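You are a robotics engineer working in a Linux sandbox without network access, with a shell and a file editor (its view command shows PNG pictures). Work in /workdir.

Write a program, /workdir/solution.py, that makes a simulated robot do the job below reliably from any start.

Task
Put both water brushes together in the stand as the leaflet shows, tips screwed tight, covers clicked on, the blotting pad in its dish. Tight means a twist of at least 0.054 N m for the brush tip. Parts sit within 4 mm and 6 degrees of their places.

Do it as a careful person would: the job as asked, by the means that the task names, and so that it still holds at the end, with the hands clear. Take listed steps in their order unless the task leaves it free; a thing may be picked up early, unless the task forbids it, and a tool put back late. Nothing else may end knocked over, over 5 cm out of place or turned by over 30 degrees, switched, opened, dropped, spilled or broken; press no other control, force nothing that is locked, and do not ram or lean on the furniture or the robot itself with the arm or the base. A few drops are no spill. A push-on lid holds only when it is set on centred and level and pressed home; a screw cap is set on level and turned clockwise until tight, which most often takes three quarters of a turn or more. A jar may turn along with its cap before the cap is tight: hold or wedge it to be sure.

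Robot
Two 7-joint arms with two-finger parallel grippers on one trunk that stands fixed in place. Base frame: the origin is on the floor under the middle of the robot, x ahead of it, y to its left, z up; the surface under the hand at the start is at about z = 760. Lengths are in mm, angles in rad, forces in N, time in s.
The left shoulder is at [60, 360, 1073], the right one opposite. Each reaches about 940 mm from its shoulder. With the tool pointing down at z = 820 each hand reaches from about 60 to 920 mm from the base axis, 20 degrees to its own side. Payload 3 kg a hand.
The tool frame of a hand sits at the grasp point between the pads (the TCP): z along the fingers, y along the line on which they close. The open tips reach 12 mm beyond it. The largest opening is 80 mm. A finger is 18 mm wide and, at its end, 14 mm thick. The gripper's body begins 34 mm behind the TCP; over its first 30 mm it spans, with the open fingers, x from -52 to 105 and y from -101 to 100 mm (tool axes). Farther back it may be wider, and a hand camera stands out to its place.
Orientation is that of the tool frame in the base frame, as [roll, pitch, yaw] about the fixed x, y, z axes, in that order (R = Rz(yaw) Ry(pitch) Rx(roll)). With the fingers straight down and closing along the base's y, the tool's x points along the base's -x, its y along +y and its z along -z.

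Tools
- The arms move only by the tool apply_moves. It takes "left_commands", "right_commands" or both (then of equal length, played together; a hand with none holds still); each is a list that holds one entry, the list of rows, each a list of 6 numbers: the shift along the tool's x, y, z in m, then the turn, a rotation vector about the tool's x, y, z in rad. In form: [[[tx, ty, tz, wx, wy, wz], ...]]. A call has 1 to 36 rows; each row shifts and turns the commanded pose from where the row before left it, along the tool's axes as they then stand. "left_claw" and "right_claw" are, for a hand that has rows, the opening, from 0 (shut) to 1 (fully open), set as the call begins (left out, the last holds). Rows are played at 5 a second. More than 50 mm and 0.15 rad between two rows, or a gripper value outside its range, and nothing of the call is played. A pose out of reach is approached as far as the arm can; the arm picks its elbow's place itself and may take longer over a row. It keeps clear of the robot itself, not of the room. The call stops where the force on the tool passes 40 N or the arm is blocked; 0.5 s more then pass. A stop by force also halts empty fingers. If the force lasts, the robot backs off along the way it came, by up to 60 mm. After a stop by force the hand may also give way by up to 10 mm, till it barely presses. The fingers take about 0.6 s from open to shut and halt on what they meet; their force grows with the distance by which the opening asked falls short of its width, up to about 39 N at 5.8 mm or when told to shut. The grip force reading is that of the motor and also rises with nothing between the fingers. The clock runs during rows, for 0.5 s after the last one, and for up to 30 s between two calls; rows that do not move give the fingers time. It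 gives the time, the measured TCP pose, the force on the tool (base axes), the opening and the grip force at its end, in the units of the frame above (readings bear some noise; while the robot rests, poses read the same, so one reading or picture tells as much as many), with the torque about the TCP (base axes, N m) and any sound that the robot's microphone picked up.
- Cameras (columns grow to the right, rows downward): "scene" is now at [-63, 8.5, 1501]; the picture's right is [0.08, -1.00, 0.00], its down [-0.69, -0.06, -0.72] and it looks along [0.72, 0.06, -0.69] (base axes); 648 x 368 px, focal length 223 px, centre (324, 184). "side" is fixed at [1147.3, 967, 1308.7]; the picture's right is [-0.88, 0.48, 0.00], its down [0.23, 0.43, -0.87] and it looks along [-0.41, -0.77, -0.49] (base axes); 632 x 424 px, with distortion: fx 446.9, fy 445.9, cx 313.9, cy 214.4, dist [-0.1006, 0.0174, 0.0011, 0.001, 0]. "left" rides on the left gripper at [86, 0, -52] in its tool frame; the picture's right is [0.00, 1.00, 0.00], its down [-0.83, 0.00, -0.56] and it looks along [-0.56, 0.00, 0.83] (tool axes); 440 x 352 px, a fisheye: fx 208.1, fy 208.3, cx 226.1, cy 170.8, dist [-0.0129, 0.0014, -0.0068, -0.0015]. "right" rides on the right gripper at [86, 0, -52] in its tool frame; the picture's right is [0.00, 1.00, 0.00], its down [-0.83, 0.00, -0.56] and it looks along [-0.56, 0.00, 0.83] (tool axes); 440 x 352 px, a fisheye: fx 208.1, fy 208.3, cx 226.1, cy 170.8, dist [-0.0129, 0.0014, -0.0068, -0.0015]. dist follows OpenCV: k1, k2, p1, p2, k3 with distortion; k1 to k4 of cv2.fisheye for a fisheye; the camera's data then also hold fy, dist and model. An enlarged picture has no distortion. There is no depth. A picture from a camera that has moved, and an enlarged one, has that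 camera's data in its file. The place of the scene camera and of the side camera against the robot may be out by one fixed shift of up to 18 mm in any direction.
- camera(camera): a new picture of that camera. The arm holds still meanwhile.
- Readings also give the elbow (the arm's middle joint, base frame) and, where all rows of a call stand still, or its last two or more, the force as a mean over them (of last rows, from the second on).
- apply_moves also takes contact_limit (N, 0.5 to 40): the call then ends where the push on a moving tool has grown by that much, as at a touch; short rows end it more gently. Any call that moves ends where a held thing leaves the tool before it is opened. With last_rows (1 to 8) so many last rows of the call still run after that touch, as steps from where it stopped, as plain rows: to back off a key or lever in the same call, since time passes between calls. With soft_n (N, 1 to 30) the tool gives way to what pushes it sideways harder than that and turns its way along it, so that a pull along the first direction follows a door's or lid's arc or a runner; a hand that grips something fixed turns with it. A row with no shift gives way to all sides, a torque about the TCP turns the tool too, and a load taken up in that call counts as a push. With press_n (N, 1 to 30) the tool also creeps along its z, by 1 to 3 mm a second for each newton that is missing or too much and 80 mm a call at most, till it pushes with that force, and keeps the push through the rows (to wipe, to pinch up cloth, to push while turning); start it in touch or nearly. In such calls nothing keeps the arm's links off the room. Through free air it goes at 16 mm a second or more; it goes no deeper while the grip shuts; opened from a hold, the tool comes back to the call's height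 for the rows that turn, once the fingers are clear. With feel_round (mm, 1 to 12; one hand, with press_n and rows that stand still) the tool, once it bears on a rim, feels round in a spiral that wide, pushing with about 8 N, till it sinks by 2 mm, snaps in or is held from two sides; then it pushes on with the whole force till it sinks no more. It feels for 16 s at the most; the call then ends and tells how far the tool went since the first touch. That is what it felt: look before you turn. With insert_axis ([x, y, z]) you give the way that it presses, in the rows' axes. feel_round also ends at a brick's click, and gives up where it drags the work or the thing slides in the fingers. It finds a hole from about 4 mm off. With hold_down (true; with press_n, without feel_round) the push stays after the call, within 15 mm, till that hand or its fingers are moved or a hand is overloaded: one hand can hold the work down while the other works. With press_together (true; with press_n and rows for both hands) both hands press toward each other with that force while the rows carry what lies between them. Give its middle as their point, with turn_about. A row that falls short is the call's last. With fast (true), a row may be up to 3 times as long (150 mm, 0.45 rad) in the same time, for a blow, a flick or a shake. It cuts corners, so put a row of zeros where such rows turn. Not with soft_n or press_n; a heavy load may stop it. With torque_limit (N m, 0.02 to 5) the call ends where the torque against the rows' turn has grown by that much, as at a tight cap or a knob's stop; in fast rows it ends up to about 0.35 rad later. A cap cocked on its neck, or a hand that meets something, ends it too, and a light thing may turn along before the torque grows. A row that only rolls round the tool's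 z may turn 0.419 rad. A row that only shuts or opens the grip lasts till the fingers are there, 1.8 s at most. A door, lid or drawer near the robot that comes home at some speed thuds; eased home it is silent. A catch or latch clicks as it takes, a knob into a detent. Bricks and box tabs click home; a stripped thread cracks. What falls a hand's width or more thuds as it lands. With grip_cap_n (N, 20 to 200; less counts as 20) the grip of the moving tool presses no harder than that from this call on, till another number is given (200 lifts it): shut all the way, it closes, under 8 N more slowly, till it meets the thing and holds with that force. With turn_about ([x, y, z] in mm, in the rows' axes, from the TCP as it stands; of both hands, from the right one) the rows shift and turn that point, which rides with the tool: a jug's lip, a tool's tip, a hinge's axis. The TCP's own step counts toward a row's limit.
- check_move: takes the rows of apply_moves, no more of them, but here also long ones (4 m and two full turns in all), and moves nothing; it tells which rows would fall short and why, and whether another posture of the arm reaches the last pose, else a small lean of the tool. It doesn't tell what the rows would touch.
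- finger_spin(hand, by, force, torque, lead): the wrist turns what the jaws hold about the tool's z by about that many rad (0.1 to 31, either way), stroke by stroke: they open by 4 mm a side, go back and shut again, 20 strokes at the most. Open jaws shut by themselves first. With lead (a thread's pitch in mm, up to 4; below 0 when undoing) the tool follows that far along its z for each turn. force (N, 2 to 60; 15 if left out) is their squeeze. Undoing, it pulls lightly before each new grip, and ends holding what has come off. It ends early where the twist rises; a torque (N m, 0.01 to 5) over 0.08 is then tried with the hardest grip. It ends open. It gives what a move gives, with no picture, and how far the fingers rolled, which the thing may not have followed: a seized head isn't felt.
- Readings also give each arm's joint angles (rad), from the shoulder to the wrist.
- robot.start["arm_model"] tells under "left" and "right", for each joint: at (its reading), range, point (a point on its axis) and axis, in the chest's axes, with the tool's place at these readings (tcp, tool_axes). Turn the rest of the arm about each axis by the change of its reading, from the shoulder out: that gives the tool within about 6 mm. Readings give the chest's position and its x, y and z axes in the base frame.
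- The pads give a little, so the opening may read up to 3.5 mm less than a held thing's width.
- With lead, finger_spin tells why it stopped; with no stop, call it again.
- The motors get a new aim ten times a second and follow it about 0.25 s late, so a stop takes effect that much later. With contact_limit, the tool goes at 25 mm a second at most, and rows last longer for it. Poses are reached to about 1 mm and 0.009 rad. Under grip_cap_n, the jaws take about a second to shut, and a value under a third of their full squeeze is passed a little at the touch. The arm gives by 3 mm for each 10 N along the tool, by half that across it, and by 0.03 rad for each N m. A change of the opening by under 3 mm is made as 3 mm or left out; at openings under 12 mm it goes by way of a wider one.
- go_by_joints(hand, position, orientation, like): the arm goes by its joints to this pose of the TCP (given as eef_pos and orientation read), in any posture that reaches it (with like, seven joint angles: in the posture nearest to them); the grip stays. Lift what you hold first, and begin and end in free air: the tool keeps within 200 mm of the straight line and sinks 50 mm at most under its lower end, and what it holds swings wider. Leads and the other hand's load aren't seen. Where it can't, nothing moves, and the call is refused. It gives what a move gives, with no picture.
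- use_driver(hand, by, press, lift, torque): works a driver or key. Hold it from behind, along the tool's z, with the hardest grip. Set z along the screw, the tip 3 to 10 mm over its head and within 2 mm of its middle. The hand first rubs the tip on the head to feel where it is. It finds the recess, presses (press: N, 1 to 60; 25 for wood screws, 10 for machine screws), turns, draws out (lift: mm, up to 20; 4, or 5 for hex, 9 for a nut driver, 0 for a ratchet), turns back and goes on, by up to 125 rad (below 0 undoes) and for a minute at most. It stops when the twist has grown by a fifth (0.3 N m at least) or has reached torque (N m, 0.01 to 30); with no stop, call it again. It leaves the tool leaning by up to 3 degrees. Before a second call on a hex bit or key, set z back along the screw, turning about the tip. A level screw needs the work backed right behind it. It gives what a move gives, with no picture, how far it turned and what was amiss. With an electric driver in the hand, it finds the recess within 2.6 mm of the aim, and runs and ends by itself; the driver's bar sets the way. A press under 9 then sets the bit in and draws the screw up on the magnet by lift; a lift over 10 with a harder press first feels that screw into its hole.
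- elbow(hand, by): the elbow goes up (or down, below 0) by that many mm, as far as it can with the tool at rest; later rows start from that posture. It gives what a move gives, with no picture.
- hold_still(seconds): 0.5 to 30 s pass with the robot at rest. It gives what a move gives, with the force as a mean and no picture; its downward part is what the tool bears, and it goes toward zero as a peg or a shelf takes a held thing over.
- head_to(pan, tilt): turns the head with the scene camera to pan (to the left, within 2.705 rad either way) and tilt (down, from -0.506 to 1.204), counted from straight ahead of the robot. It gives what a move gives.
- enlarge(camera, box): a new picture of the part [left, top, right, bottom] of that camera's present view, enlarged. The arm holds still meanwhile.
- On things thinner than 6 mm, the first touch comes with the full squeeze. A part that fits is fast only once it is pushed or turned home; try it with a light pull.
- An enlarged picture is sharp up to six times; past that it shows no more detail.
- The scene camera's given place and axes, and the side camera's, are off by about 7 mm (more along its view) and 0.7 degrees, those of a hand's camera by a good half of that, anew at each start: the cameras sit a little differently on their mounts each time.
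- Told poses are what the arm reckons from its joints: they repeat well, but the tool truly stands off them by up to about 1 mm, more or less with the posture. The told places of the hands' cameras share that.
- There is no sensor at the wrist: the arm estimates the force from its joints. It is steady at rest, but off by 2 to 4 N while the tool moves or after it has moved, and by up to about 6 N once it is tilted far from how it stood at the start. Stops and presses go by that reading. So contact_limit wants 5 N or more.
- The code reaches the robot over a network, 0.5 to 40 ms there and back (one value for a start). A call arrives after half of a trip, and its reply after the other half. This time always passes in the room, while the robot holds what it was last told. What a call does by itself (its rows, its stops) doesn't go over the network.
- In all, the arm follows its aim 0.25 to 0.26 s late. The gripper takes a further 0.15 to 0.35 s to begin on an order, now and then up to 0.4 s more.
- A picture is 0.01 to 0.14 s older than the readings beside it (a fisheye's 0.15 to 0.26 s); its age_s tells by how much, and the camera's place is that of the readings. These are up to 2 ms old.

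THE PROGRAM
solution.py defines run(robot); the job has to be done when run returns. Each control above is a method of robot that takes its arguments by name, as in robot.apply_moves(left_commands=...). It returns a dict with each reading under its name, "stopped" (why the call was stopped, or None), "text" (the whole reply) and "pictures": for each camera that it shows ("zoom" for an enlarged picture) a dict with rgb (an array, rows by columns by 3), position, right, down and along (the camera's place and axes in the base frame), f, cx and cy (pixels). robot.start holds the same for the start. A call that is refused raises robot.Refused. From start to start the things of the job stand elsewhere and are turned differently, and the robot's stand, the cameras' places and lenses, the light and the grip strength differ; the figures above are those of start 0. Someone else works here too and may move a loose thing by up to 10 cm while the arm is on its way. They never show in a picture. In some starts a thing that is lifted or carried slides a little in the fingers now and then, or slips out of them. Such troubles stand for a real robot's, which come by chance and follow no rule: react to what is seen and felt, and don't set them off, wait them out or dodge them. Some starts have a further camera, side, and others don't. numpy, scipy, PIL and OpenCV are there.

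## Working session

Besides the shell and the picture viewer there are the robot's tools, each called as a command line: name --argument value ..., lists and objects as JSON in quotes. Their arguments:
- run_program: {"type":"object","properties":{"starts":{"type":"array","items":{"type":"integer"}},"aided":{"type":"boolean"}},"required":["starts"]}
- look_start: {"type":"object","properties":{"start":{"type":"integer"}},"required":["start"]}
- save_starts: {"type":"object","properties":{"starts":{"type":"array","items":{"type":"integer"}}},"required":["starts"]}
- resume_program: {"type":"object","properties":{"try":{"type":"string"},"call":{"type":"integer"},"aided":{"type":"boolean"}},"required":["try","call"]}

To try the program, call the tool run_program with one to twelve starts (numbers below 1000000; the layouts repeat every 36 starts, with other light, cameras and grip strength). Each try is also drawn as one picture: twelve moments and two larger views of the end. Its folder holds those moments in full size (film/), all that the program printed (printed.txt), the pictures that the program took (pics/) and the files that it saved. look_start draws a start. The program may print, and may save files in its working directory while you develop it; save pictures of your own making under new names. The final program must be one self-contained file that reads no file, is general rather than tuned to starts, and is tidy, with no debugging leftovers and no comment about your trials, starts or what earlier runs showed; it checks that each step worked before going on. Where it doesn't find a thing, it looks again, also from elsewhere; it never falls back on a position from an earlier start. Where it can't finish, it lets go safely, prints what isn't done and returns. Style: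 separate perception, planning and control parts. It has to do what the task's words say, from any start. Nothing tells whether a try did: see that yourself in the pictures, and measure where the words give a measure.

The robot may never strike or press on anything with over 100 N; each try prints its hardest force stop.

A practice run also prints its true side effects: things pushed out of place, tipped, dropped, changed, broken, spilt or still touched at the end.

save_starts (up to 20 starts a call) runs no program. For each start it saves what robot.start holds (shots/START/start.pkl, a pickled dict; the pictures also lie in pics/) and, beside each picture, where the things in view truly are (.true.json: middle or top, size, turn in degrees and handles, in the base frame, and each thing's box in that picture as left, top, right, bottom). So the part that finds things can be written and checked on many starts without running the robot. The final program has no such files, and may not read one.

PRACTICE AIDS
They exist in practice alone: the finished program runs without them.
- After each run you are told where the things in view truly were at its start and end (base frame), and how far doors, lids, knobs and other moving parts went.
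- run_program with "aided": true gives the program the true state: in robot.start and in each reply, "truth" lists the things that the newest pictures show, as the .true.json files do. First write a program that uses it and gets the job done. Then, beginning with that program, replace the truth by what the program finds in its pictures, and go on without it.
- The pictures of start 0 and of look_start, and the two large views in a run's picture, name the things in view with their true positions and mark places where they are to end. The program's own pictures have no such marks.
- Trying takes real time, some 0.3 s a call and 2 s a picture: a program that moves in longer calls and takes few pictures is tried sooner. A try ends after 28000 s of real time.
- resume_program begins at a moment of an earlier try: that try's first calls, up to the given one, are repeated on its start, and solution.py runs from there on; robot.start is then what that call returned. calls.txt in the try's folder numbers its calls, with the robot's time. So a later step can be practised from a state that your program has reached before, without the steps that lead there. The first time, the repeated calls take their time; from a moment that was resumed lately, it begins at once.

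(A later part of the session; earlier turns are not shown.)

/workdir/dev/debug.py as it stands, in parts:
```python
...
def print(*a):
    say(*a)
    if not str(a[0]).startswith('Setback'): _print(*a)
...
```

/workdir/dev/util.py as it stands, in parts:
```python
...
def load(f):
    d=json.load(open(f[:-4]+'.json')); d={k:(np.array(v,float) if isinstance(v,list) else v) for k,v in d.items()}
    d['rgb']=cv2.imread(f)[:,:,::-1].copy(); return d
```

```bash
cd /workdir && grep -n -E "DROP|TAKE|Setback|shove|STOP|heard| stand |measure_lying blue tip" runs/040_start32/trace.txt | cut -c1-230 | awk '/DROP blue tip/{f=1} f' | head -75; ls runs/040_start32
```

```text
106:[533 676s] DROP blue tip
107:[534 679s] heard: thud
109:[539 686s] Setback: the blue tip slipped out.
110:[552 703s]  stand [631.75 -44.05 799.97] -0.44 sup 1.00
113:[569 723s]  fit measure_lying blue tip [527.97  22.56 776.95] hd 141 tilt 111.7 sup 0.40 cov 0.72 d [-1.43 -0.11  1.72] [ -1.1  -11.67  -0.12]  true [11.03 -8.56 17.05] yaw 149.0 tilt 0
114:[569 723s]  fit measure_lying blue tip [551.73   2.95 770.4 ] hd -41 tilt 114.0 sup 0.53 cov 0.76 d [-6.7   0.21  6.68] [ -3.34 -14.06   0.24]  true [-12.73  11.05  23.6 ] yaw 149.0 tilt 0
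115:[569 723s] TAKE blue tip shift left bite 7.1 off [ 3.88  0.06 -0.97] toolz [-0.97 -0.01  0.24] open 26 cost 2.3/2.7 way [ 0.  0. 45.]
117:[587 748s] Setback: the fingers met something on their way to the blue tip.
118:[596 760s]  stand [631.74 -44.05 799.97] -0.43 sup 1.00
121:[614 782s]  fit measure_lying blue tip [525.5   23.67 775.62] hd 144 tilt 105.9 sup 0.41 cov 0.72 d [-4.65  0.69  4.97] [ 1.39 -5.88  0.05]  true [13.5  -9.67 18.38] yaw 149.0 tilt 0
122:[614 782s]  fit measure_lying blue tip [551.72   5.21 771.3 ] hd -34 tilt 116.6 sup 0.47 cov 0.74 d [-6.73 -1.01  5.08] [  3.03 -16.59   0.26]  true [-12.72   8.79  22.7 ] yaw 149.0 tilt 0
123:[614 782s] TAKE blue tip shift left bite 7.1 off [ 3.88 -0.09 -0.97] toolz [-0.97  0.02  0.24] open 26 cost 2.3/4.7 way [ 0.  0. 45.]
127:[652 836s]  stand [631.75 -44.08 799.97] -0.43 sup 1.00
130:[670 857s]  fit measure_lying blue tip [549.48 -80.29 774.99] hd 20 tilt 97.0 sup 0.48 cov 0.68 d [-6.39 -0.06  8.58] [-2.07  3.04 -0.1 ]  true [-17.48  -6.71  19.01] yaw 61.0 tilt 0
131:[670 857s]  fit measure_lying blue tip [517.03 -92.46 774.88] hd -160 tilt 110.4 sup 0.46 cov 0.68 d [-4.46  0.18  3.05] [ -2.59 -10.43  -0.16]  true [14.97  5.46 19.12] yaw 61.0 tilt 0
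132:[678 868s]  stand [631.75 -44.08 799.97] -0.43 sup 1.00
135:[695 887s]  fit measure_lying blue tip [517.14 -96.4  772.61] hd -147 tilt 108.1 sup 0.43 cov 0.71 d [-6.   -0.43  5.23] [ 2.82 -8.11  0.04]  true [14.86  9.4  21.39] yaw 61.0 tilt 0
136:[695 887s]  fit measure_lying blue tip [546.45 -77.55 769.16] hd 32 tilt 114.0 sup 0.46 cov 0.73 d [-7.77 -0.12  7.97] [  2.11 -13.97  -0.03]  true [-14.45  -9.45  24.84] yaw 61.0 tilt 0
139:[723 920s]  fit measure_lying blue tip [516.04 -91.69 774.29] hd -162 tilt 108.6 sup 0.36 cov 0.70 d [-4.96 -0.06  4.93] [ 2.46 -8.63  0.07]  true [15.96  4.69 19.71] yaw 61.0 tilt 0
140:[723 920s]  fit measure_lying blue tip [548.79 -82.29 774.8 ] hd 14 tilt 103.7 sup 0.46 cov 0.68 d [-5.3  -0.16  6.15] [-0.75 -3.74 -0.02]  true [-16.79  -4.71  19.2 ] yaw 61.0 tilt 0
147:[764 976s]  fit measure_lying blue tip [ 525.55 -103.02  771.78] hd -110 tilt 110.7 sup 0.44 cov 0.71 d [-6.56 -0.03  6.29] [  2.72 -10.74   0.04]  true [ 6.45 16.02 22.22] yaw 61.0 tilt 0
148:[764 976s]  fit measure_lying blue tip [538.92 -70.61 769.34] hd 66 tilt 113.4 sup 0.44 cov 0.71 d [-8.26  0.3   7.48] [ -1.25 -13.39   0.11]  true [ -6.92 -16.39  24.66] yaw 61.0 tilt 0
151:[789 1003s]  fit measure_lying blue tip [544.89 -77.32 773.66] hd 35 tilt 109.2 sup 0.37 cov 0.70 d [-5.72 -0.22  6.34] [-2.09 -9.24  0.02]  true [-12.89  -9.68  20.34] yaw 61.0 tilt 0
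152:[789 1003s]  fit measure_lying blue tip [518.43 -96.14 771.06] hd -145 tilt 115.7 sup 0.52 cov 0.72 d [-7.29  0.5   4.57] [ -1.93 -15.75   0.08]  true [13.57  9.14 22.94] yaw 61.0 tilt 0
154:[789 1003s] TAKE blue tip fetch left bite 8.0 off [ 4.    0.04 10.  ] toolz [-1.   -0.01  0.  ] open 26 cost 0.9/2.5 way [ 0.  0. 45.]
165:[851 1082s]  stand [629.99 -43.82 799.97] 0.02 sup 0.90
168:[867 1103s]  stand [629.44 -44.81 799.97] 0.05 sup 0.81
171:[872 1108s]  stand [630.2  -44.38 799.97] 0.00 sup 0.85
174:[881 1119s]  stand [629.42 -44.47 799.97] 0.12 sup 0.77
177:[881 1119s] Setback: the blue tip is not in its place.
180:[907 1152s]  fit measure_lying blue tip [615.89 -48.83 806.09] hd 77 tilt 100.5 sup 0.91 cov 0.84 d [-2.96  1.75  2.27] [ 2.14 -0.55  0.  ]  true [ 0.11 -0.17 -0.09] yaw 171.0 tilt 101
181:[907 1152s]  fit measure_lying blue tip [609.33 -76.29 806.34] hd -104 tilt 97.3 sup 0.47 cov 0.73 d [-3.58 -1.77  1.48] [ 1.15  2.68 -0.01]  true [ 6.67 27.29 -0.34] yaw 171.0 tilt 101
182:[907 1152s] choose_shove blue tip right bite -1.2 off [  5.33 -10.18 -22.54] toolz [-0.91  0.36  0.21] open 0 cost 5.3/9.4 way [ 0.  0. 45.] push [ 14.85 124.12   0.  ] cpu 25.0
183:[921 1210s] shove blue tip [628.26  63.2  807.54] 
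184:[929 1219s]  stand [631.77 -44.07 799.97] -0.45 sup 1.00
187:[948 1242s]  fit measure_lying blue tip [635.03  35.22 771.13] hd 1 tilt 100.6 sup 0.97 cov 0.93 d [-0.82 -0.41  1.12] [ 1.43 -0.63 -0.  ]  true [ 0.97 -0.22  0.87] yaw -77.0 tilt 100
188:[948 1242s]  fit measure_lying blue tip [606.8   36.   772.64] hd 175 tilt 95.4 sup 0.42 cov 0.82 d [-0.38  0.37  1.69] [-5.06  4.55  0.13]  true [29.2  -1.   -0.64] yaw -77.0 tilt 100
189:[948 1242s] TAKE blue tip shift left bite 2.3 off [ 6.98 -0.77 -4.92] toolz [-0.81  0.09  0.57] open 20 cost 11.6/12.1 way [ 0.  0. 45.]
191:[962 1262s] Setback: the fingers met something on their way to the blue tip.
192:[972 1276s]  stand [631.68 -44.39 799.97] -0.38 sup 1.00
195:[991 1298s]  fit measure_lying blue tip [635.05  35.24 771.34] hd 2 tilt 100.6 sup 0.96 cov 0.93 d [ 0.01 -0.57  0.91] [ 1.51 -0.55 -0.  ]  true [ 0.95 -0.24  0.66] yaw -77.0 tilt 100
196:[991 1298s]  fit measure_lying blue tip [606.86  35.87 771.66] hd 175 tilt 97.7 sup 0.40 cov 0.82 d [-0.17  0.49  1.73] [-4.65  2.29  0.11]  true [29.14 -0.87  0.34] yaw -77.0 tilt 100
197:[991 1298s] TAKE blue tip shift left bite 3.8 off [ 9.27 -1.02 -0.73] toolz [-0.65  0.07  0.75] open 20 cost 10.0/10.5 way [ 0.  0. 45.]
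199:[1004 1317s] Setback: the fingers met something on their way to the blue tip.
200:[1014 1328s]  stand [631.69 -44.42 799.97] -0.38 sup 1.00
203:[1032 1350s]  fit measure_lying blue tip [635.22  35.09 771.46] hd 2 tilt 100.5 sup 0.96 cov 0.92 d [-0.51 -0.96  1.09] [ 1.54 -0.5  -0.  ]  true [ 0.78 -0.09  0.54] yaw -77.0 tilt 100
204:[1032 1350s]  fit measure_lying blue tip [607.17  37.   771.4 ] hd 172 tilt 98.9 sup 0.49 cov 0.81 d [-0.8   1.33  1.74] [-8.35  0.94 -0.22]  true [28.83 -2.    0.6 ] yaw -77.0 tilt 100
205:[1032 1350s] TAKE blue tip shift left bite 3.8 off [ 9.27 -1.02 -0.73] toolz [-0.65  0.07  0.75] open 20 cost 10.0/12.5 way [ 0.  0. 45.]
207:[1046 1369s] Setback: the fingers met something on their way to the blue tip.
208:[1046 1369s] Setback: the fingers met something on their way to the blue tip.
209:[1056 1381s]  stand [631.69 -44.46 799.97] -0.38 sup 1.00
212:[1074 1402s]  fit measure_lying blue tip [635.1   35.04 771.51] hd 2 tilt 100.5 sup 0.96 cov 0.93 d [-0.25 -0.63  0.93] [ 1.58 -0.51  0.01]  true [ 0.9  -0.04  0.49] yaw -77.0 tilt 100
213:[1074 1402s]  fit measure_lying blue tip [606.83  36.87 771.74] hd 172 tilt 98.4 sup 0.48 cov 0.81 d [-0.33  1.01  1.98] [-8.05  1.55 -0.06]  true [29.17 -1.87  0.26] yaw -77.0 tilt 100
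214:[1074 1402s] choose_shove blue tip left bite 2.2 off [  5.64   3.67 -21.38] toolz [-0.92  0.36  0.17] open 0 cost 1.9/7.0 way [ 0.  0. 45.] push [62.98  1.76  0.  ] cpu 16.5
215:[1087 1440s] shove blue tip [627.53  33.72 773.84] 
216:[1095 1449s]  stand [635.36 -43.62 799.97] -1.07 sup 1.00
219:[1113 1470s]  fit measure_lying blue tip [641.22  36.42 772.7 ] hd 6 tilt 95.1 sup 0.95 cov 0.91 d [-1.   -0.71  1.25] [ 5.92  4.9  -0.02]  true [ 0.78 -0.42  0.3 ] yaw -78.0 tilt 95
220:[1113 1470s]  fit measure_lying blue tip [612.94  36.24 772.98] hd 175 tilt 96.9 sup 0.38 cov 0.81 d [-0.26  0.79  1.55] [-4.76  3.09  0.01]  true [29.06 -0.24  0.02] yaw -78.0 tilt 95
221:[1113 1470s] choose_shove blue tip left bite 2.2 off [  7.62   1.49 -21.03] toolz [-0.93  0.37  0.04] open 0 cost 1.9/7.7 way [ 0.  0. 45.] push [63.   -0.06  0.  ] cpu 13.2
222:[1125 1503s] shove blue tip [629.96  33.88 772.71] 
223:[1133 1512s]  stand [636.49 -43.49 799.97] -1.29 sup 1.00
226:[1151 1534s]  fit measure_lying blue tip [643.26  37.01 772.89] hd 8 tilt 92.5 sup 0.92 cov 0.91 d [-0.79 -0.39  1.34] [0.24 7.55 0.02]  true [ 0.74 -1.01  0.11] yaw -79.0 tilt 92
227:[1151 1534s]  fit measure_lying blue tip [614.1   36.83 772.59] hd 174 tilt 98.0 sup 0.36 cov 0.82 d [0.35 1.07 2.22] [-13.37   1.72   0.16]  true [29.9  -0.83  0.41] yaw -79.0 tilt 92
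228:[1151 1534s] choose_shove blue tip left bite 2.2 off [  8.55   1.58 -20.66] toolz [-0.93  0.36  0.  ] open 0 cost 1.9/8.4 way [ 0.  0. 45.] push [62.97  1.92  0.  ] cpu 12.3
229:[1164 1567s] shove blue tip [632.53  34.21 773.21] 
230:[1172 1575s]  stand [636.77 -43.48 799.97] -1.32 sup 1.00
233:[1191 1598s]  fit measure_lying blue tip [650.2   33.58 771.29] hd -0 tilt 101.1 sup 0.91 cov 0.92 d [-0.6  -0.44  0.88] [-0.34 -1.12  0.  ]  true [ 0.8  -0.58  0.71] yaw -76.0 tilt 101
234:[1191 1598s]  fit measure_lying blue tip [621.14  35.46 772.49] hd 173 tilt 98.1 sup 0.39 cov 0.83 d [0.26 0.58 2.78] [-7.36  1.83  0.13]  true [29.86 -2.46 -0.49] yaw -76.0 tilt 101
235:[1191 1598s] choose_shove blue tip left bite 2.3 off [  5.78   2.37 -21.52] toolz [-0.87  0.47  0.17] open 0 cost 3.3/7.3 way [ 0.  0. 45.] push [63.   -0.38  0.  ] cpu 17.7
236:[1203 1640s] shove blue tip [700.42  33.19 773.49] 
237:[1211 1648s]  stand [636.79 -43.46 799.97] -1.33 sup 1.00
240:[1227 1668s]  fit measure_lying blue tip [712.55  33.22 770.22] hd 3 tilt 101.2 sup 0.99 cov 0.89 d [-1.73 -0.32  1.5 ] [ 3.13 -1.2   0.02]  true [ 0.45 -0.22  0.78] yaw -80.0 tilt 101
241:[1227 1668s]  fit measure_lying blue tip [684.54  34.22 771.45] hd 173 tilt 96.0 sup 0.44 cov 0.78 d [-1.64  0.44  1.57] [-7.01  3.93 -0.1 ]  true [28.46 -1.22 -0.45] yaw -80.0 tilt 101
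242:[1227 1668s] TAKE blue tip fetch left bite 6.5 off [ 5.46 -0.06  9.33] toolz [-0.99  0.01  0.12] open 26 cost 1.5/3.0 way [ 0.  0. 45.]
251:[1269 1720s]  stand [635.12 -43.96 799.97] -0.92 sup 1.00
calls.txt
film.png
printed.txt
solution.py
trace.txt
```

```bash
cd /workdir && for f in runs/035_*/trace.txt runs/040_start{57,48,39,37,49,16}/trace.txt; do grep -B1 "fit misplaced" $f | grep " stand " | awk '{print $NF}'; done | sort -n | uniq -c | awk '{printf "%s:%s ", $2,$1} END{print ""}'; sed -n 270,302p dev/src/d_planning.py
```

```text
0.81:1 0.83:1 0.86:1 0.88:1 0.89:1 0.90:1 0.91:2 0.92:4 0.93:2 0.96:3 0.97:6 0.98:6 0.99:14 1.00:100 

    def fingers_clear(self, tools, openings, points=FINGER_POINTS, roomy=False):
        finger, relief = points + openings[:, None, None] * Y / 2, self.roomy if roomy else self.snug
        return np.all([relief.clearance(tools, finger * (1, side, 1)) > 0.3 for side in (-1, 1)], axis=0)

    def hand_gaps(self, tools):
        gaps = [box.distance(placed(tools, HAND_POINTS)).min(axis=1) for box in self.roofs]
        return np.min([self.under_hand.clearance(tools, HAND_POINTS), *gaps], axis=0)


@dataclass
class Grasp:
    """A way to take a part: its pose in the tool frame, and the openings before and on it.

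    The bite is how far the fingers reach past the line on which they bear.
    """
    offset: np.ndarray
    opening: float
    width: float
    bite: float
    cost: float


@dataclass
class Candidates:
    """Many grasps at once. Those of one family differ only in depth and opening."""
    tools: np.ndarray
    openings: np.ndarray
    widths: np.ndarray
    bites: np.ndarray
    costs: np.ndarray
    families: np.ndarray
```

```bash
cd /workdir && grep -n -E "TAKE|Setback|shove|STOP apply|heard| stand |close_on|last_look|lay_down" runs/040_start37/trace.txt | cut -c1-230 | head -50; cat dev/mock.py | head -150
```

```text
1:[47 55s]  stand [780.16   5.07 800.16] -0.08 sup 1.00
3:[90 108s]  stand [780.14   4.54 799.97] 0.00 sup 1.00
6:[111 132s]  stand [778.86   4.4  799.97] -0.16 sup 0.95
9:[114 138s]  stand [778.86   4.39 799.97] -0.16 sup 0.95
13:[131 160s] TAKE magenta pad fetch right bite 10.0 off [-0.  -0.  24.5] toolz [ 0. -0. -1.] open 54 cost 0.0/1.7 way [ 0.  0. 45.]
14:[139 170s]  fit last_look magenta pad [ 678.15 -116.97  776.17] hd 91 tilt 1.5 sup 0.97 cov 0.96 d [-0.08  0.55 -0.43] [-1.33 -1.94 -0.04]  true [-0.15 -0.03  0.83] yaw 22.0 tilt 0
15:[146 182s] close_on right magenta pad w 39.3 F 22.3 dz 0.0 
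17:[158 196s]  stand [780.43   4.38 799.97] -0.06 sup 0.84
18:[160 197s]  stand [780.98   4.66 799.97] -0.26 sup 0.80
22:[176 216s]  stand [780.89   5.09 799.97] -0.09 sup 1.00
25:[188 233s]  stand [778.9    4.44 799.97] -0.12 sup 0.95
34:[223 276s] choose_shove blue cover left bite 3.7 off [  8.85  -9.14 -17.81] toolz [-0.97 -0.22  0.1 ] open 0 cost 2.6/22.7 way [ 0.  0. 45.] push [ -0.27 -12.     0.  ] cpu 30.0
35:[223 276s] TAKE blue cover shift left bite 1.2 off [12.14  1.6  21.43] toolz [-0.97 -0.13  0.21] open 39 cost 16.2/18.7 way [ 0.  0. 45.]
36:[234 319s]  fit last_look blue cover [856.68  92.53 768.93] hd -67 tilt 90.4 sup 0.99 cov 0.77 d [ 0.66  0.62 -0.51] [ 0.09 -0.46 -0.  ] open 0.80 true [ 0.32 -0.53 -0.93] yaw 23.0 tilt 90
37:[238 327s] close_on left blue cover w 13.4 F 45.2 dz 0.2 
38:[251 348s] lay_down  
39:[260 360s]  stand [776.31   3.79 799.97] 0.41 sup 0.95
46:[309 425s]  stand [776.31   3.79 799.97] 0.41 sup 0.95
51:[336 462s]  stand [776.31   3.79 799.97] 0.40 sup 0.95
58:[352 482s] TAKE blue barrel shift left bite 8.0 off [ 4. -0. 44.] toolz [-1.  0.  0.] open 27 cost -0.1/1.6 way [ 0.  0. 45.]
59:[370 508s]  fit last_look blue barrel [784.1  128.59 780.84] hd 91 tilt 89.8 sup 0.93 cov 0.89 d [ 0.83  0.31 -0.22] [-0.03  0.11  0.  ]  true [-0.1  -0.59 -0.84] yaw -179.0 tilt 90
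60:[375 517s] close_on left blue barrel w 16.2 F 45.1 dz -0.2 
61:[391 544s] lay_down  
62:[400 554s]  stand [776.32   3.78 799.97] 0.40 sup 0.95
69:[418 578s] TAKE blue barrel fetch right bite 2.7 off [ 9.07  0.   58.26] toolz [-0.97  0.   -0.24] open 27 cost 3.8/4.9 way [ 0.  0. 45.]
70:[428 592s]  fit last_look blue barrel [676.26 -98.55 772.19] hd -120 tilt 89.8 sup 0.96 cov 0.85 d [-0.25 -0.24  0.17] [-0.01  0.13 -0.  ]  true [-0.26  0.55 -0.19] yaw -30.0 tilt 90
71:[432 600s] close_on right blue barrel w 16.0 F 45.4 dz 0.5 
73:[448 619s]  stand [777.42   4.17 799.97] 0.68 sup 1.00
74:[450 620s]  stand [777.34   5.17 799.97] 0.64 sup 0.86
78:[466 642s]  stand [777.31   5.12 799.97] 0.67 sup 0.90
81:[478 657s]  stand [776.4    3.61 799.97] 0.32 sup 0.93
90:[513 700s] TAKE orange barrel shift right bite 5.0 off [ 6.96 -0.73 34.  ] toolz [-0.99  0.1  -0.  ] open 27 cost 2.4/3.7 way [ 0.  0. 45.]
91:[521 710s]  fit last_look orange barrel [ 789.46 -170.71  780.75] hd -89 tilt 89.6 sup 0.95 cov 0.97 d [ 0.25 -0.15  0.03] [0.07 0.41 0.  ]  true [-0.46  0.71 -0.75] yaw 1.0 tilt 90
92:[525 717s] close_on right orange barrel w 16.2 F 44.6 dz 0.3 
93:[532 733s] lay_down  
94:[540 742s]  stand [776.41   3.61 799.97] 0.32 sup 0.93
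101:[558 765s] TAKE orange barrel fetch right bite 4.7 off [ 7.22 -0.   56.89] toolz [-0.99  0.   -0.12] open 27 cost 1.7/2.9 way [ 0.  0. 45.]
102:[568 778s]  fit last_look orange barrel [684.58 -98.8  772.61] hd -120 tilt 89.8 sup 0.95 cov 0.96 d [ 0.47  0.1  -0.02] [-0.03  0.16  0.  ]  true [-0.58  0.8  -0.61] yaw -30.0 tilt 90
103:[572 786s] close_on right orange barrel w 16.0 F 45.1 dz 0.3 
105:[588 805s]  stand [777.41   4.29 799.97] 0.38 sup 1.00
106:[590 806s]  stand [777.35   4.53 799.97] 0.60 sup 1.00
110:[606 828s]  stand [777.32   4.51 799.97] 0.59 sup 1.00
113:[618 844s]  stand [776.48   3.37 799.97] 0.36 sup 0.90
118:[636 866s] TAKE blue tip fetch left bite 6.5 off [ 5.46  0.03 10.67] toolz [-0.99 -0.01 -0.12] open 26 cost 0.4/1.5 way [ 0.  0. 45.]
119:[640 871s]  fit last_look blue tip [644.44 102.89 767.89] hd -34 tilt 89.0 sup 0.92 cov 0.78 d [-0.4  -0.05 -0.89] [ 0.21  0.03 -0.  ]  true [ 0.56 -0.89  0.11] yaw -125.0 tilt 89
120:[645 880s] close_on left blue tip w 15.1 F 44.5 dz 0.3 
127:[679 922s]  stand [777.26   3.55 799.97] 0.59 sup 1.00
145:[722 1086s]  stand [776.37   3.34 799.97] 0.44 sup 0.84
150:[737 1104s] TAKE orange tip shift right bite 4.9 off [ 7.   -0.07  0.  ] toolz [-1.    0.01  0.  ] open 32 cost 3.5/4.0 way [ 0.  0. 45.]
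151:[747 1117s]  fit last_look orange tip [ 762.07 -170.51  772.18] hd 63 tilt 99.4 sup 0.96 cov 0.98 d [0.23 0.09 0.14] [0.06 0.23 0.  ]  true [-0.07  0.51 -0.18] yaw -4.0 tilt 100
"""usage: mock.py [-v] [-seed n] layouts...   kinematic mock with perfect perception"""
exec(open('/workdir/dev/lab.py').read())
import traceback,warnings; warnings.simplefilter('ignore')
ARGS=sys.argv[1:]; VERB='-v' in ARGS; SEED=int(ARGS[ARGS.index('-seed')+1]) if '-seed' in ARGS else 0
if '-seed' in ARGS: del ARGS[ARGS.index('-seed'):ARGS.index('-seed')+2]
W={}
def layout(s):
    L=pickle.load(open(sorted(glob.glob(f'/workdir/runs/*_start{s}/layout.pkl'))[-1],'rb'))
    T=[(*t['centre'][:2],t['yaw']) for t in L['start']['truth'] if 'leaflet' in t['name']]+[{12:(758,475,-88),26:(598,459,-96)}.get(s)]
    if T[0]: x,y,w=T[0]; R=turn(Z*(w+90)*DEG); L['leaflet']=pose(np.array((x,y,892.5))-R@(96.5,210,132.5),R)
    return L
class Robot:
    class Refused(Exception): pass
    def __init__(s,L):
        s.start=L['start']; chest=pose(s.start['chest position'],np.array(s.start['chest axes']).T)
        s.ch={k:Chain(s.start['arm_model'][k],chest,1) for k in('left','right')}
        for c in s.ch.values(): c.JOINT_MARGIN=0.02; c.LEAST_ELBOW_BEND=0.47
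        s.q={k:np.array(s.start[k+'_joint angles']) for k in s.ch}; s.T={k:s.ch[k].forward(s.q[k])[0][0] for k in s.ch}; s.w={k:80. for k in s.ch}; s.n=0; s.swings=0
    def rep(s,text='',stopped=None):
        s.n+=1; r=dict(text=text,stopped=stopped)
        for k in s.ch: r.update({k+'_eef_pos':s.T[k][:3,3],k+'_orientation':Rotation.from_matrix(s.T[k][:3,:3]).as_euler('xyz'),k+'_joint angles':s.q[k],k+'_gripper_width':s.w[k]})
        if W['held']: k,n,o=W['held']; W['true'][n]=s.T[k]@o
        return r
    def apply_moves(s,**a):
        for k in s.ch:
            if k+'_commands' not in a: continue
            if k+'_claw' in a:
                s.w[k]=a[k+'_claw']*80
                if s.w[k]==0 and W.get('taking'):
                    n,g=W['taking']; s.w[k]=g.width-1; sh=W['shape'][n]
                    o=nudged(centred(inverse(s.T[k])@W['true'][n],sh,g.width),W['rng'].normal(size=6)*(.4,.1,.4,.004,.02,.004),sh.hub); W['held']=(k,n,o); W['taking']=None
                elif W['held'] and W['held'][0]==k: W['held']=None
            for r in a[k+'_commands'][0]:
                if not any(r): continue
                s.T[k]=s.T[k]@pose(np.array(r[:3])*1000,turn(r[3:]))
                (q,),(ok,)=s.ch[k].solve(s.T[k],s.q[k]); s.q[k]=q
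                if not ok: W['notes'].append('SHORT '+'<'.join(f.name for f in traceback.extract_stack()[-8:-4])); break
        return s.rep('snap' if 'press_n' in a else '')
    def go_by_joints(s,hand,position,orientation,like):
        s.T[hand]=pose(position,Rotation.from_euler('xyz',orientation).as_matrix()); s.q[hand]=s.ch[hand].solve(s.T[hand],np.array(like))[0][0]; s.swings+=1; return s.rep()
    def finger_spin(s,**a): return s.rep(*[('fingers rolled: 6.28 rad',None),('fingers rolled: 0.1 rad','twist')][(W.__setitem__('spins',W.get('spins',-1)+1) or W['spins'])%5>2])
    def hold_still(s,**a): return s.rep()
    head_to=hold_still
class V:
    def __init__(s,f): s.frame=f; s.screens=[]
    eye=property(lambda s:s.frame[:3,3])
Arm.look=lambda s,p:V(s.tool@s.mount)
def hv(s,t,w): s.rest(*s.arms); return V(pose((-60,0,1500)))
Bench.head_view=hv
def noisy(f,sh): return nudged(f,W['rng'].normal(size=6)*(.2,.2,.2,.004,.004,0),sh.hub)
spot_stand=lambda *a:(1,W['stand']); white_balance=lambda *a:None; spot_leaflet=lambda *a:W['leaflet']; open_at_foot=lambda *a:1
def fit_leaflet(v,g):
    if len(v)<2: W['notes'].append(f'leaflet views {len(v)}')
    return Fit(W['leaflet'],1.0)
def fit_mount(v,g):
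    if len(v)<5: W['notes'].append(f'cal views {len(v)}')
    return Fit(W['stand'],1.0*(len(v)>2),np.eye(4))
fit_stand=lambda *a,**k:Fit(W['stand'],1.0)
spot_parts=lambda v,parts,*a:{p:W['true'][p.name] for p in parts}
def measure_lying(v,p,*a):
    if len(v)<2: W['notes'].append(f'{len(v)} views of {p.name}')
    return noisy(W['true'][p.name],p.shape) if v else None
def fit_part(v,p,g,*a,**k):
    who=traceback.extract_stack()[-2].name
    return Fit(W['true'][p.name] if who=='look_in_hand' else g,1.0,None,1.0)
def hook(cls,name,before=None,after=None):
    f=getattr(cls,name)
    def g(s,*a,**k):
        if before: before(s,*a)
        r=f(s,*a,**k)
        if after: after(s,r,*a)
        return r
    setattr(cls,name,g)
def tk(s,p,R):
    arm,g=R.arm,R.grasp; a=[R.postures]
    W['taking']=(p.name,g); T=p.frame@inverse(g.offset)
    b=getattr(g,'bite',0); W['steps'].append(f"{p.colour[0]}{p.kind[:3]}{'*' if traceback.extract_stack()[-3].name=='shift' else ''}{arm.side[0].upper()}{g.cost:.0f}"+(f'b{b:.1f}' if b<2.5 else '')+'~'*(len(R.way)>1))
    if VERB: print('take',p.name,arm.side,'off',inverse(g.offset)[:3,3],'z',T[:3,2],f'open {g.opening:.0f} cost {g.cost:.1f} bite {b:.1f}',a[0][0])
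hook(Job,'take',tk)
def sv(s,r,p,R):
    way=R.push
    f=W['true'][p.name]; sw=math.remainder(heading_of(way)-heading_of(f[:3,2]),math.pi); e=f[:3,3]
    W['true'][p.name]=pose(e+way,turn(Z*sw))@pose(-e)@f
    T=R.arm.tool; W['steps'].append(f"{p.colour[0]}{p.kind[:3]}>>{R.arm.side[0].upper()}{R.grasp.cost:.0f}{way[:2].round()}"+'~'*(len(R.way)>1))
    if VERB: print('shove',way,T[:3,:3],R.grasp)
hook(Job,'shove',None,sv)
def ld(s,r): 
    for p in s.parts:
        if p.name==W['last']: W['true'][p.name]=p.frame
hook(Job,'lay_down',lambda s:W.update(last=s.hold.part.name),ld)
hook(Bench,'post_watcher',None,lambda s,r,*a:r is None and W['notes'].append('no watcher '+s.hold.part.name))
def displace(L,rng):
    j=Job(Robot(L)); j.stand=j.board=L['stand']; j.leaflet=L['leaflet']
    for p in j.parts: p.frame=L['parts'][p.name]
    while True:
        p=j.parts[rng.integers(7)]; h=p.hub+level(rng.uniform(0,7))*rng.uniform(30,100); r=transform(inverse(j.board),h)
        for floor in (-40,-34,-35):
            f=j.board@lying(p.shape,np.array([r[0],r[1],floor]),rng.uniform(0,7)); V=transform(f,p.shape.vertices())
            g=Planner.gap(V,j.boxes(p)); gh=Planner.gap(V[np.argsort(V[:,2])[:3]],j.boxes(p))
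            if -0.6<g and gh<0.6 and Planner.gap(V+Z*7,j.boxes(p))>3 and r[0]>-170:
                L['parts'][p.name]=f; return f'[{p.name} to {r[:2].round()} {heading_of(f[:3,2])/DEG:.0f}]'
def play(s):
    L=layout(s); note=displace(L,np.random.default_rng(SEED*100+s)) if SEED>=100 else ''; W.clear(); W.update(stand=L['stand'],leaflet=L['leaflet'],true=dict(L['parts']),held=None,notes=[],steps=[],rng=np.random.default_rng(SEED))
    r=Robot(L); W['shape']={p.name:p.shape for p in Job(r).parts}; t=time.process_time()
    global print
    import builtins
    print=lambda *a:W['notes'].append(a[0].replace('Setback: the ','')) if not VERB else builtins.print(*a)
    try: run(r)
    except Exception: traceback.print_exc()
    print=builtins.print
    N={}
    for n in W['notes']: N[n]=N.get(n,0)+1
    print(s,note,f'cpu {time.process_time()-t:.0f} sw {r.swings}',*W['steps'],'|',*[f'{k}{"" if v==1 else f" x{v}"}' for k,v in N.items()],flush=True)
if __name__=='__main__':
    for s in ARGS:
        if s!='-v': play(int(s))
```

```bash
cd /workdir && python3 - <<'E'
import json,glob
f=sorted(glob.glob('shots/*/pics/*scene*.true.json'))[0]
d=json.load(open(f)); d=d if isinstance(d,list) else d.get('things',d)
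for t in d: print({k:v for k,v in t.items() if k!='box'})
E
cat runs/040_start37/printed.txt | tail -12; cat runs/040_start32/printed.txt | tail -12; sed -n 1,180p dev/src/a_geometry.py
```

```text
{'name': 'blotting pad', 'centre': [789.0, 183.0, 777.0], 'size': [40.0, 40.0, 22.0], 'yaw': 61.0, 'tilt': 0, 'foot_top_z': [766.0, 788.0]}
{'name': 'brush barrel', 'centre': [740.0, 180.0, 780.0], 'size': [17.0, 13.0, 95.0], 'yaw': -180.0, 'tilt': 90, 'foot_top_z': [774.0, 787.0]}
{'name': 'brush barrel', 'centre': [740.0, -120.0, 780.0], 'size': [17.0, 13.0, 95.0], 'yaw': 0.0, 'tilt': 90, 'foot_top_z': [774.0, 787.0]}
{'name': 'brush tip', 'centre': [646.0, -179.0, 771.0], 'size': [16.0, 16.0, 57.0], 'yaw': -100.0, 'tilt': 103, 'foot_top_z': [756.0, 787.0]}
{'name': 'brush cover', 'centre': [746.0, 266.0, 770.0], 'size': [15.0, 15.0, 48.0], 'yaw': 135.0, 'tilt': 99, 'foot_top_z': [757.0, 784.0]}
{'name': 'brush tip', 'centre': [794.0, -154.0, 770.0], 'size': [16.0, 16.0, 57.0], 'yaw': 19.0, 'tilt': 107, 'foot_top_z': [754.0, 786.0]}
{'name': 'brush cover', 'centre': [620.0, -64.0, 773.0], 'size': [15.0, 15.0, 48.0], 'yaw': 37.0, 'tilt': 90, 'foot_top_z': [764.0, 783.0]}
{'name': 'brush stand', 'centre': [730.0, 27.0, 783.0], 'size': [163.0, 72.0, 34.0], 'yaw': -90.0, 'tilt': 0, 'foot_top_z': [766.0, 800.0]}
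{'name': 'project board', 'centre': [700.0, 30.0, 770.0], 'size': [440.0, 180.0, 20.0], 'yaw': -90.0, 'tilt': 0, 'foot_top_z': [760.0, 780.0]}
{'name': 'blank white card', 'centre': [867.0, -166.0, 765.0], 'corners': [[907.0, -223.0, 765.0], [909.0, -110.0, 765.0], [827.0, -109.0, 765.0], [825.0, -222.0, 765.0]], 'top_z': 765.0, 'own_corners': [[825.0, -222.0, 765.0], [907.0, -223.0, 765.0], [909.0, -110.0, 765.0], [827.0, -109.0, 765.0]], 'lies_open': 1.0}
{'name': 'sponge', 'centre': [880.0, -325.0, 776.0], 'corners': [[927.0, -299.0, 763.0], [838.0, -291.0, 763.0], [833.0, -351.0, 763.0], [922.0, -359.0, 777.0]], 'top_z': 792.0}
{'name': 'water brush', 'centre': [864.0, 81.0, 772.0], 'size': [14.0, 14.0, 96.0], 'yaw': 146.0, 'tilt': 90, 'foot_top_z': [765.0, 779.0]}
{'name': 'water brush leaflet', 'centre': [668.0, 528.0, 893.0], 'size': [420.0, 193.0, 265.0], 'yaw': -89.0, 'tilt': 0, 'foot_top_z': [760.0, 1025.0]}
{'name': 'terry cloth', 'centre': [994.0, -68.0, 772.0], 'corners': [[1066.0, 34.0, 770.0], [948.0, 21.0, 772.0], [932.0, -153.0, 772.0], [1024.0, -203.0, 771.0]], 'top_z': 782.0, 'own_corners': [[1006.0, 27.0, 768.0], [979.0, -119.0, 768.0], [981.0, -202.0, 772.0], [955.0, 9.0, 781.0]], 'lies_open': 0.52}
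{'name': 'ink mixing dish', 'centre': [1005.0, -285.0, 773.0], 'size': [72.0, 70.0, 26.0], 'yaw': -90.0, 'tilt': 0, 'foot_top_z': [760.0, 786.0]}
{'name': 'brush head', 'centre': [920.0, 122.0, 772.0], 'size': [15.0, 14.0, 57.0], 'yaw': 150.0, 'tilt': 90, 'foot_top_z': [765.0, 780.0]}
Done.
setbacks 0 cpu 129
stress 32
Done.
setbacks 11 cpu 229
"""Puts two water brushes together in their stand and the blotting pad in its dish.

Lengths are in mm and angles in rad. A pose is a 4 x 4 matrix in the base frame unless its name
says otherwise. The parts of the file: geometry, models of the things, perception, planning,
control, and the job itself.
"""
import contextlib
import functools
import itertools
import math
from dataclasses import dataclass, replace

import cv2
import numpy as np
from scipy.ndimage import map_coordinates
from scipy.optimize import least_squares
from scipy.sparse.csgraph import dijkstra
from scipy.spatial.transform import Rotation

# ======================================================================================
# Geometry
# ======================================================================================

X, Y, Z = np.eye(3)
DEG = math.pi / 180


def unit(vector):
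    vector = np.asarray(vector, float)
    return vector / np.linalg.norm(vector, axis=-1, keepdims=True)


def turn(vector):
    """The rotation matrix of a rotation vector."""
    return cv2.Rodrigues(np.array(vector, float))[0]


def turn_vector(rotation):
    return Rotation.from_matrix(rotation).as_rotvec()


def roll_pitch_yaw(rotation):
    yaw = math.atan2(rotation[1, 0], rotation[0, 0])
    rest = turn(-Z * yaw) @ rotation
    return [math.atan2(-rest[1, 2], rest[1, 1]), math.atan2(-rest[2, 0], rest[0, 0]), yaw]


def pose(position=(0, 0, 0), rotation=np.eye(3)):
    result = np.eye(4)
    result[:3, :3], result[:3, 3] = rotation, position
    return result


def poses(positions, rotations):
    result = np.tile(np.eye(4), (len(rotations), 1, 1))
    result[:, :3, :3], result[:, :3, 3] = rotations, positions
    return result


def turns(axis, angles):
    return Rotation.from_rotvec(np.outer(angles, axis)).as_matrix()


def combinations(*choices):
    """All combinations of some choices, as one array for each."""
    return [grid.ravel() for grid in np.meshgrid(*choices, indexing='ij')]


def inverse(frame):
    return pose(-frame[:3, 3] @ frame[:3, :3], frame[:3, :3].T)


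def transform(frame, points):
    return np.asarray(points, float) @ frame[:3, :3].T + frame[:3, 3]


def placed(frames, points):
    """Points transformed by each of many poses."""
    return points @ frames[:, :3, :3].transpose(0, 2, 1) + frames[:, None, :3, 3]


def shifted(frame, shift):
    """The pose moved along the base axes."""
    return pose(frame[:3, 3] + shift, frame[:3, :3])


def nudged(frame, step, pivot=np.zeros(3)):
    """The pose shifted by step[:3] and turned by step[3:] about a pivot, in its own axes."""
    rotation = turn(step[3:])
    return frame @ pose(step[:3] + pivot - rotation @ pivot, rotation)


def axes(z, x):
    """The rotation with this z axis whose x axis lies nearest to x."""
    z = unit(z)
    y = unit(np.cross(z, x))
    return np.column_stack([np.cross(y, z), y, z])


def level(heading):
    """The horizontal unit vector of a heading."""
    return np.array([math.cos(heading), math.sin(heading), 0.0])


def heading_of(vector):
    return math.atan2(vector[1], vector[0])


def angle_between(first, second):
    return math.acos(np.clip(unit(first) @ unit(second), -1, 1))


def difference(first, second):
    """The distance and the angle between two poses."""
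    return (np.linalg.norm(first[:3, 3] - second[:3, 3]),
            np.linalg.norm(turn_vector(first[:3, :3].T @ second[:3, :3])))


def between(first, second, share):
    rotation = first[:3, :3] @ turn(share * turn_vector(first[:3, :3].T @ second[:3, :3]))
    return pose((1 - share) * first[:3, 3] + share * second[:3, 3], rotation)


def corners(low, high):
    return np.array(list(itertools.product(*zip(low, high))), float)


def box_surface(low, high, spacing):
    """Points spread over the faces of a box."""
    ticks = [np.linspace(a, b, max(2, math.ceil((b - a) / spacing) + 1)) for a, b in zip(low, high)]
    points = np.array(list(itertools.product(*ticks)))
    return points[(np.isclose(points, low) | np.isclose(points, high)).any(axis=1)]


@dataclass
class Box:
    """A box with rounded edges, given by its middle pose and its half sizes."""
    frame: np.ndarray
    half: np.ndarray
    rounding: float = 0.0
    overhangs: bool = False

    @classmethod
    def spanning(cls, frame, low, high, rounding=0.0, overhangs=False):
        low, high = np.array(low, float), np.array(high, float)
        return cls(frame @ pose((low + high) / 2), (high - low) / 2, rounding, overhangs)

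    @classmethod
    def stack(cls, boxes):
        """Many boxes as one, whose distances come in one row for each."""
        return cls(np.array([box.frame for box in boxes])[:, None], np.array([box.half for box in boxes])[:, None],
                   np.array([box.rounding for box in boxes])[:, None])

    def grown(self, margin):
        return Box(self.frame, self.half + margin, self.rounding + margin)

    def distance(self, points):
        """The signed distances of points from the surface."""
        rotation = self.frame[:, 0, :3, :3] if self.frame.ndim > 2 else self.frame[:3, :3]
        beyond = np.abs((points - self.frame[..., :3, 3]) @ rotation) - self.half + np.expand_dims(self.rounding, -1)
        outside = np.linalg.norm(np.maximum(beyond, 0), axis=-1)
        return outside + np.minimum(beyond.max(axis=-1), 0) - self.rounding

    def passage(self, starts, rays):
        """At which multiples of their lengths some rays enter and leave the box, its edges taken as sharp."""
        starts, rays = transform(inverse(self.frame), starts), rays @ self.frame[:3, :3]
        rays = np.where(np.abs(rays) < 1e-9, 1e-9, rays)
        first, second = (-self.half - starts) / rays, (self.half - starts) / rays
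        return np.minimum(first, second).max(axis=-1), np.maximum(first, second).min(axis=-1)

    def hides(self, eye, points):
        """Which points the box hides from an eye."""
        enter, leave = self.passage(eye, points - eye)
        return (enter < leave) & (leave > 0) & (enter < 1)


class Trouble(Exception):
    """A step did not work out."""
```

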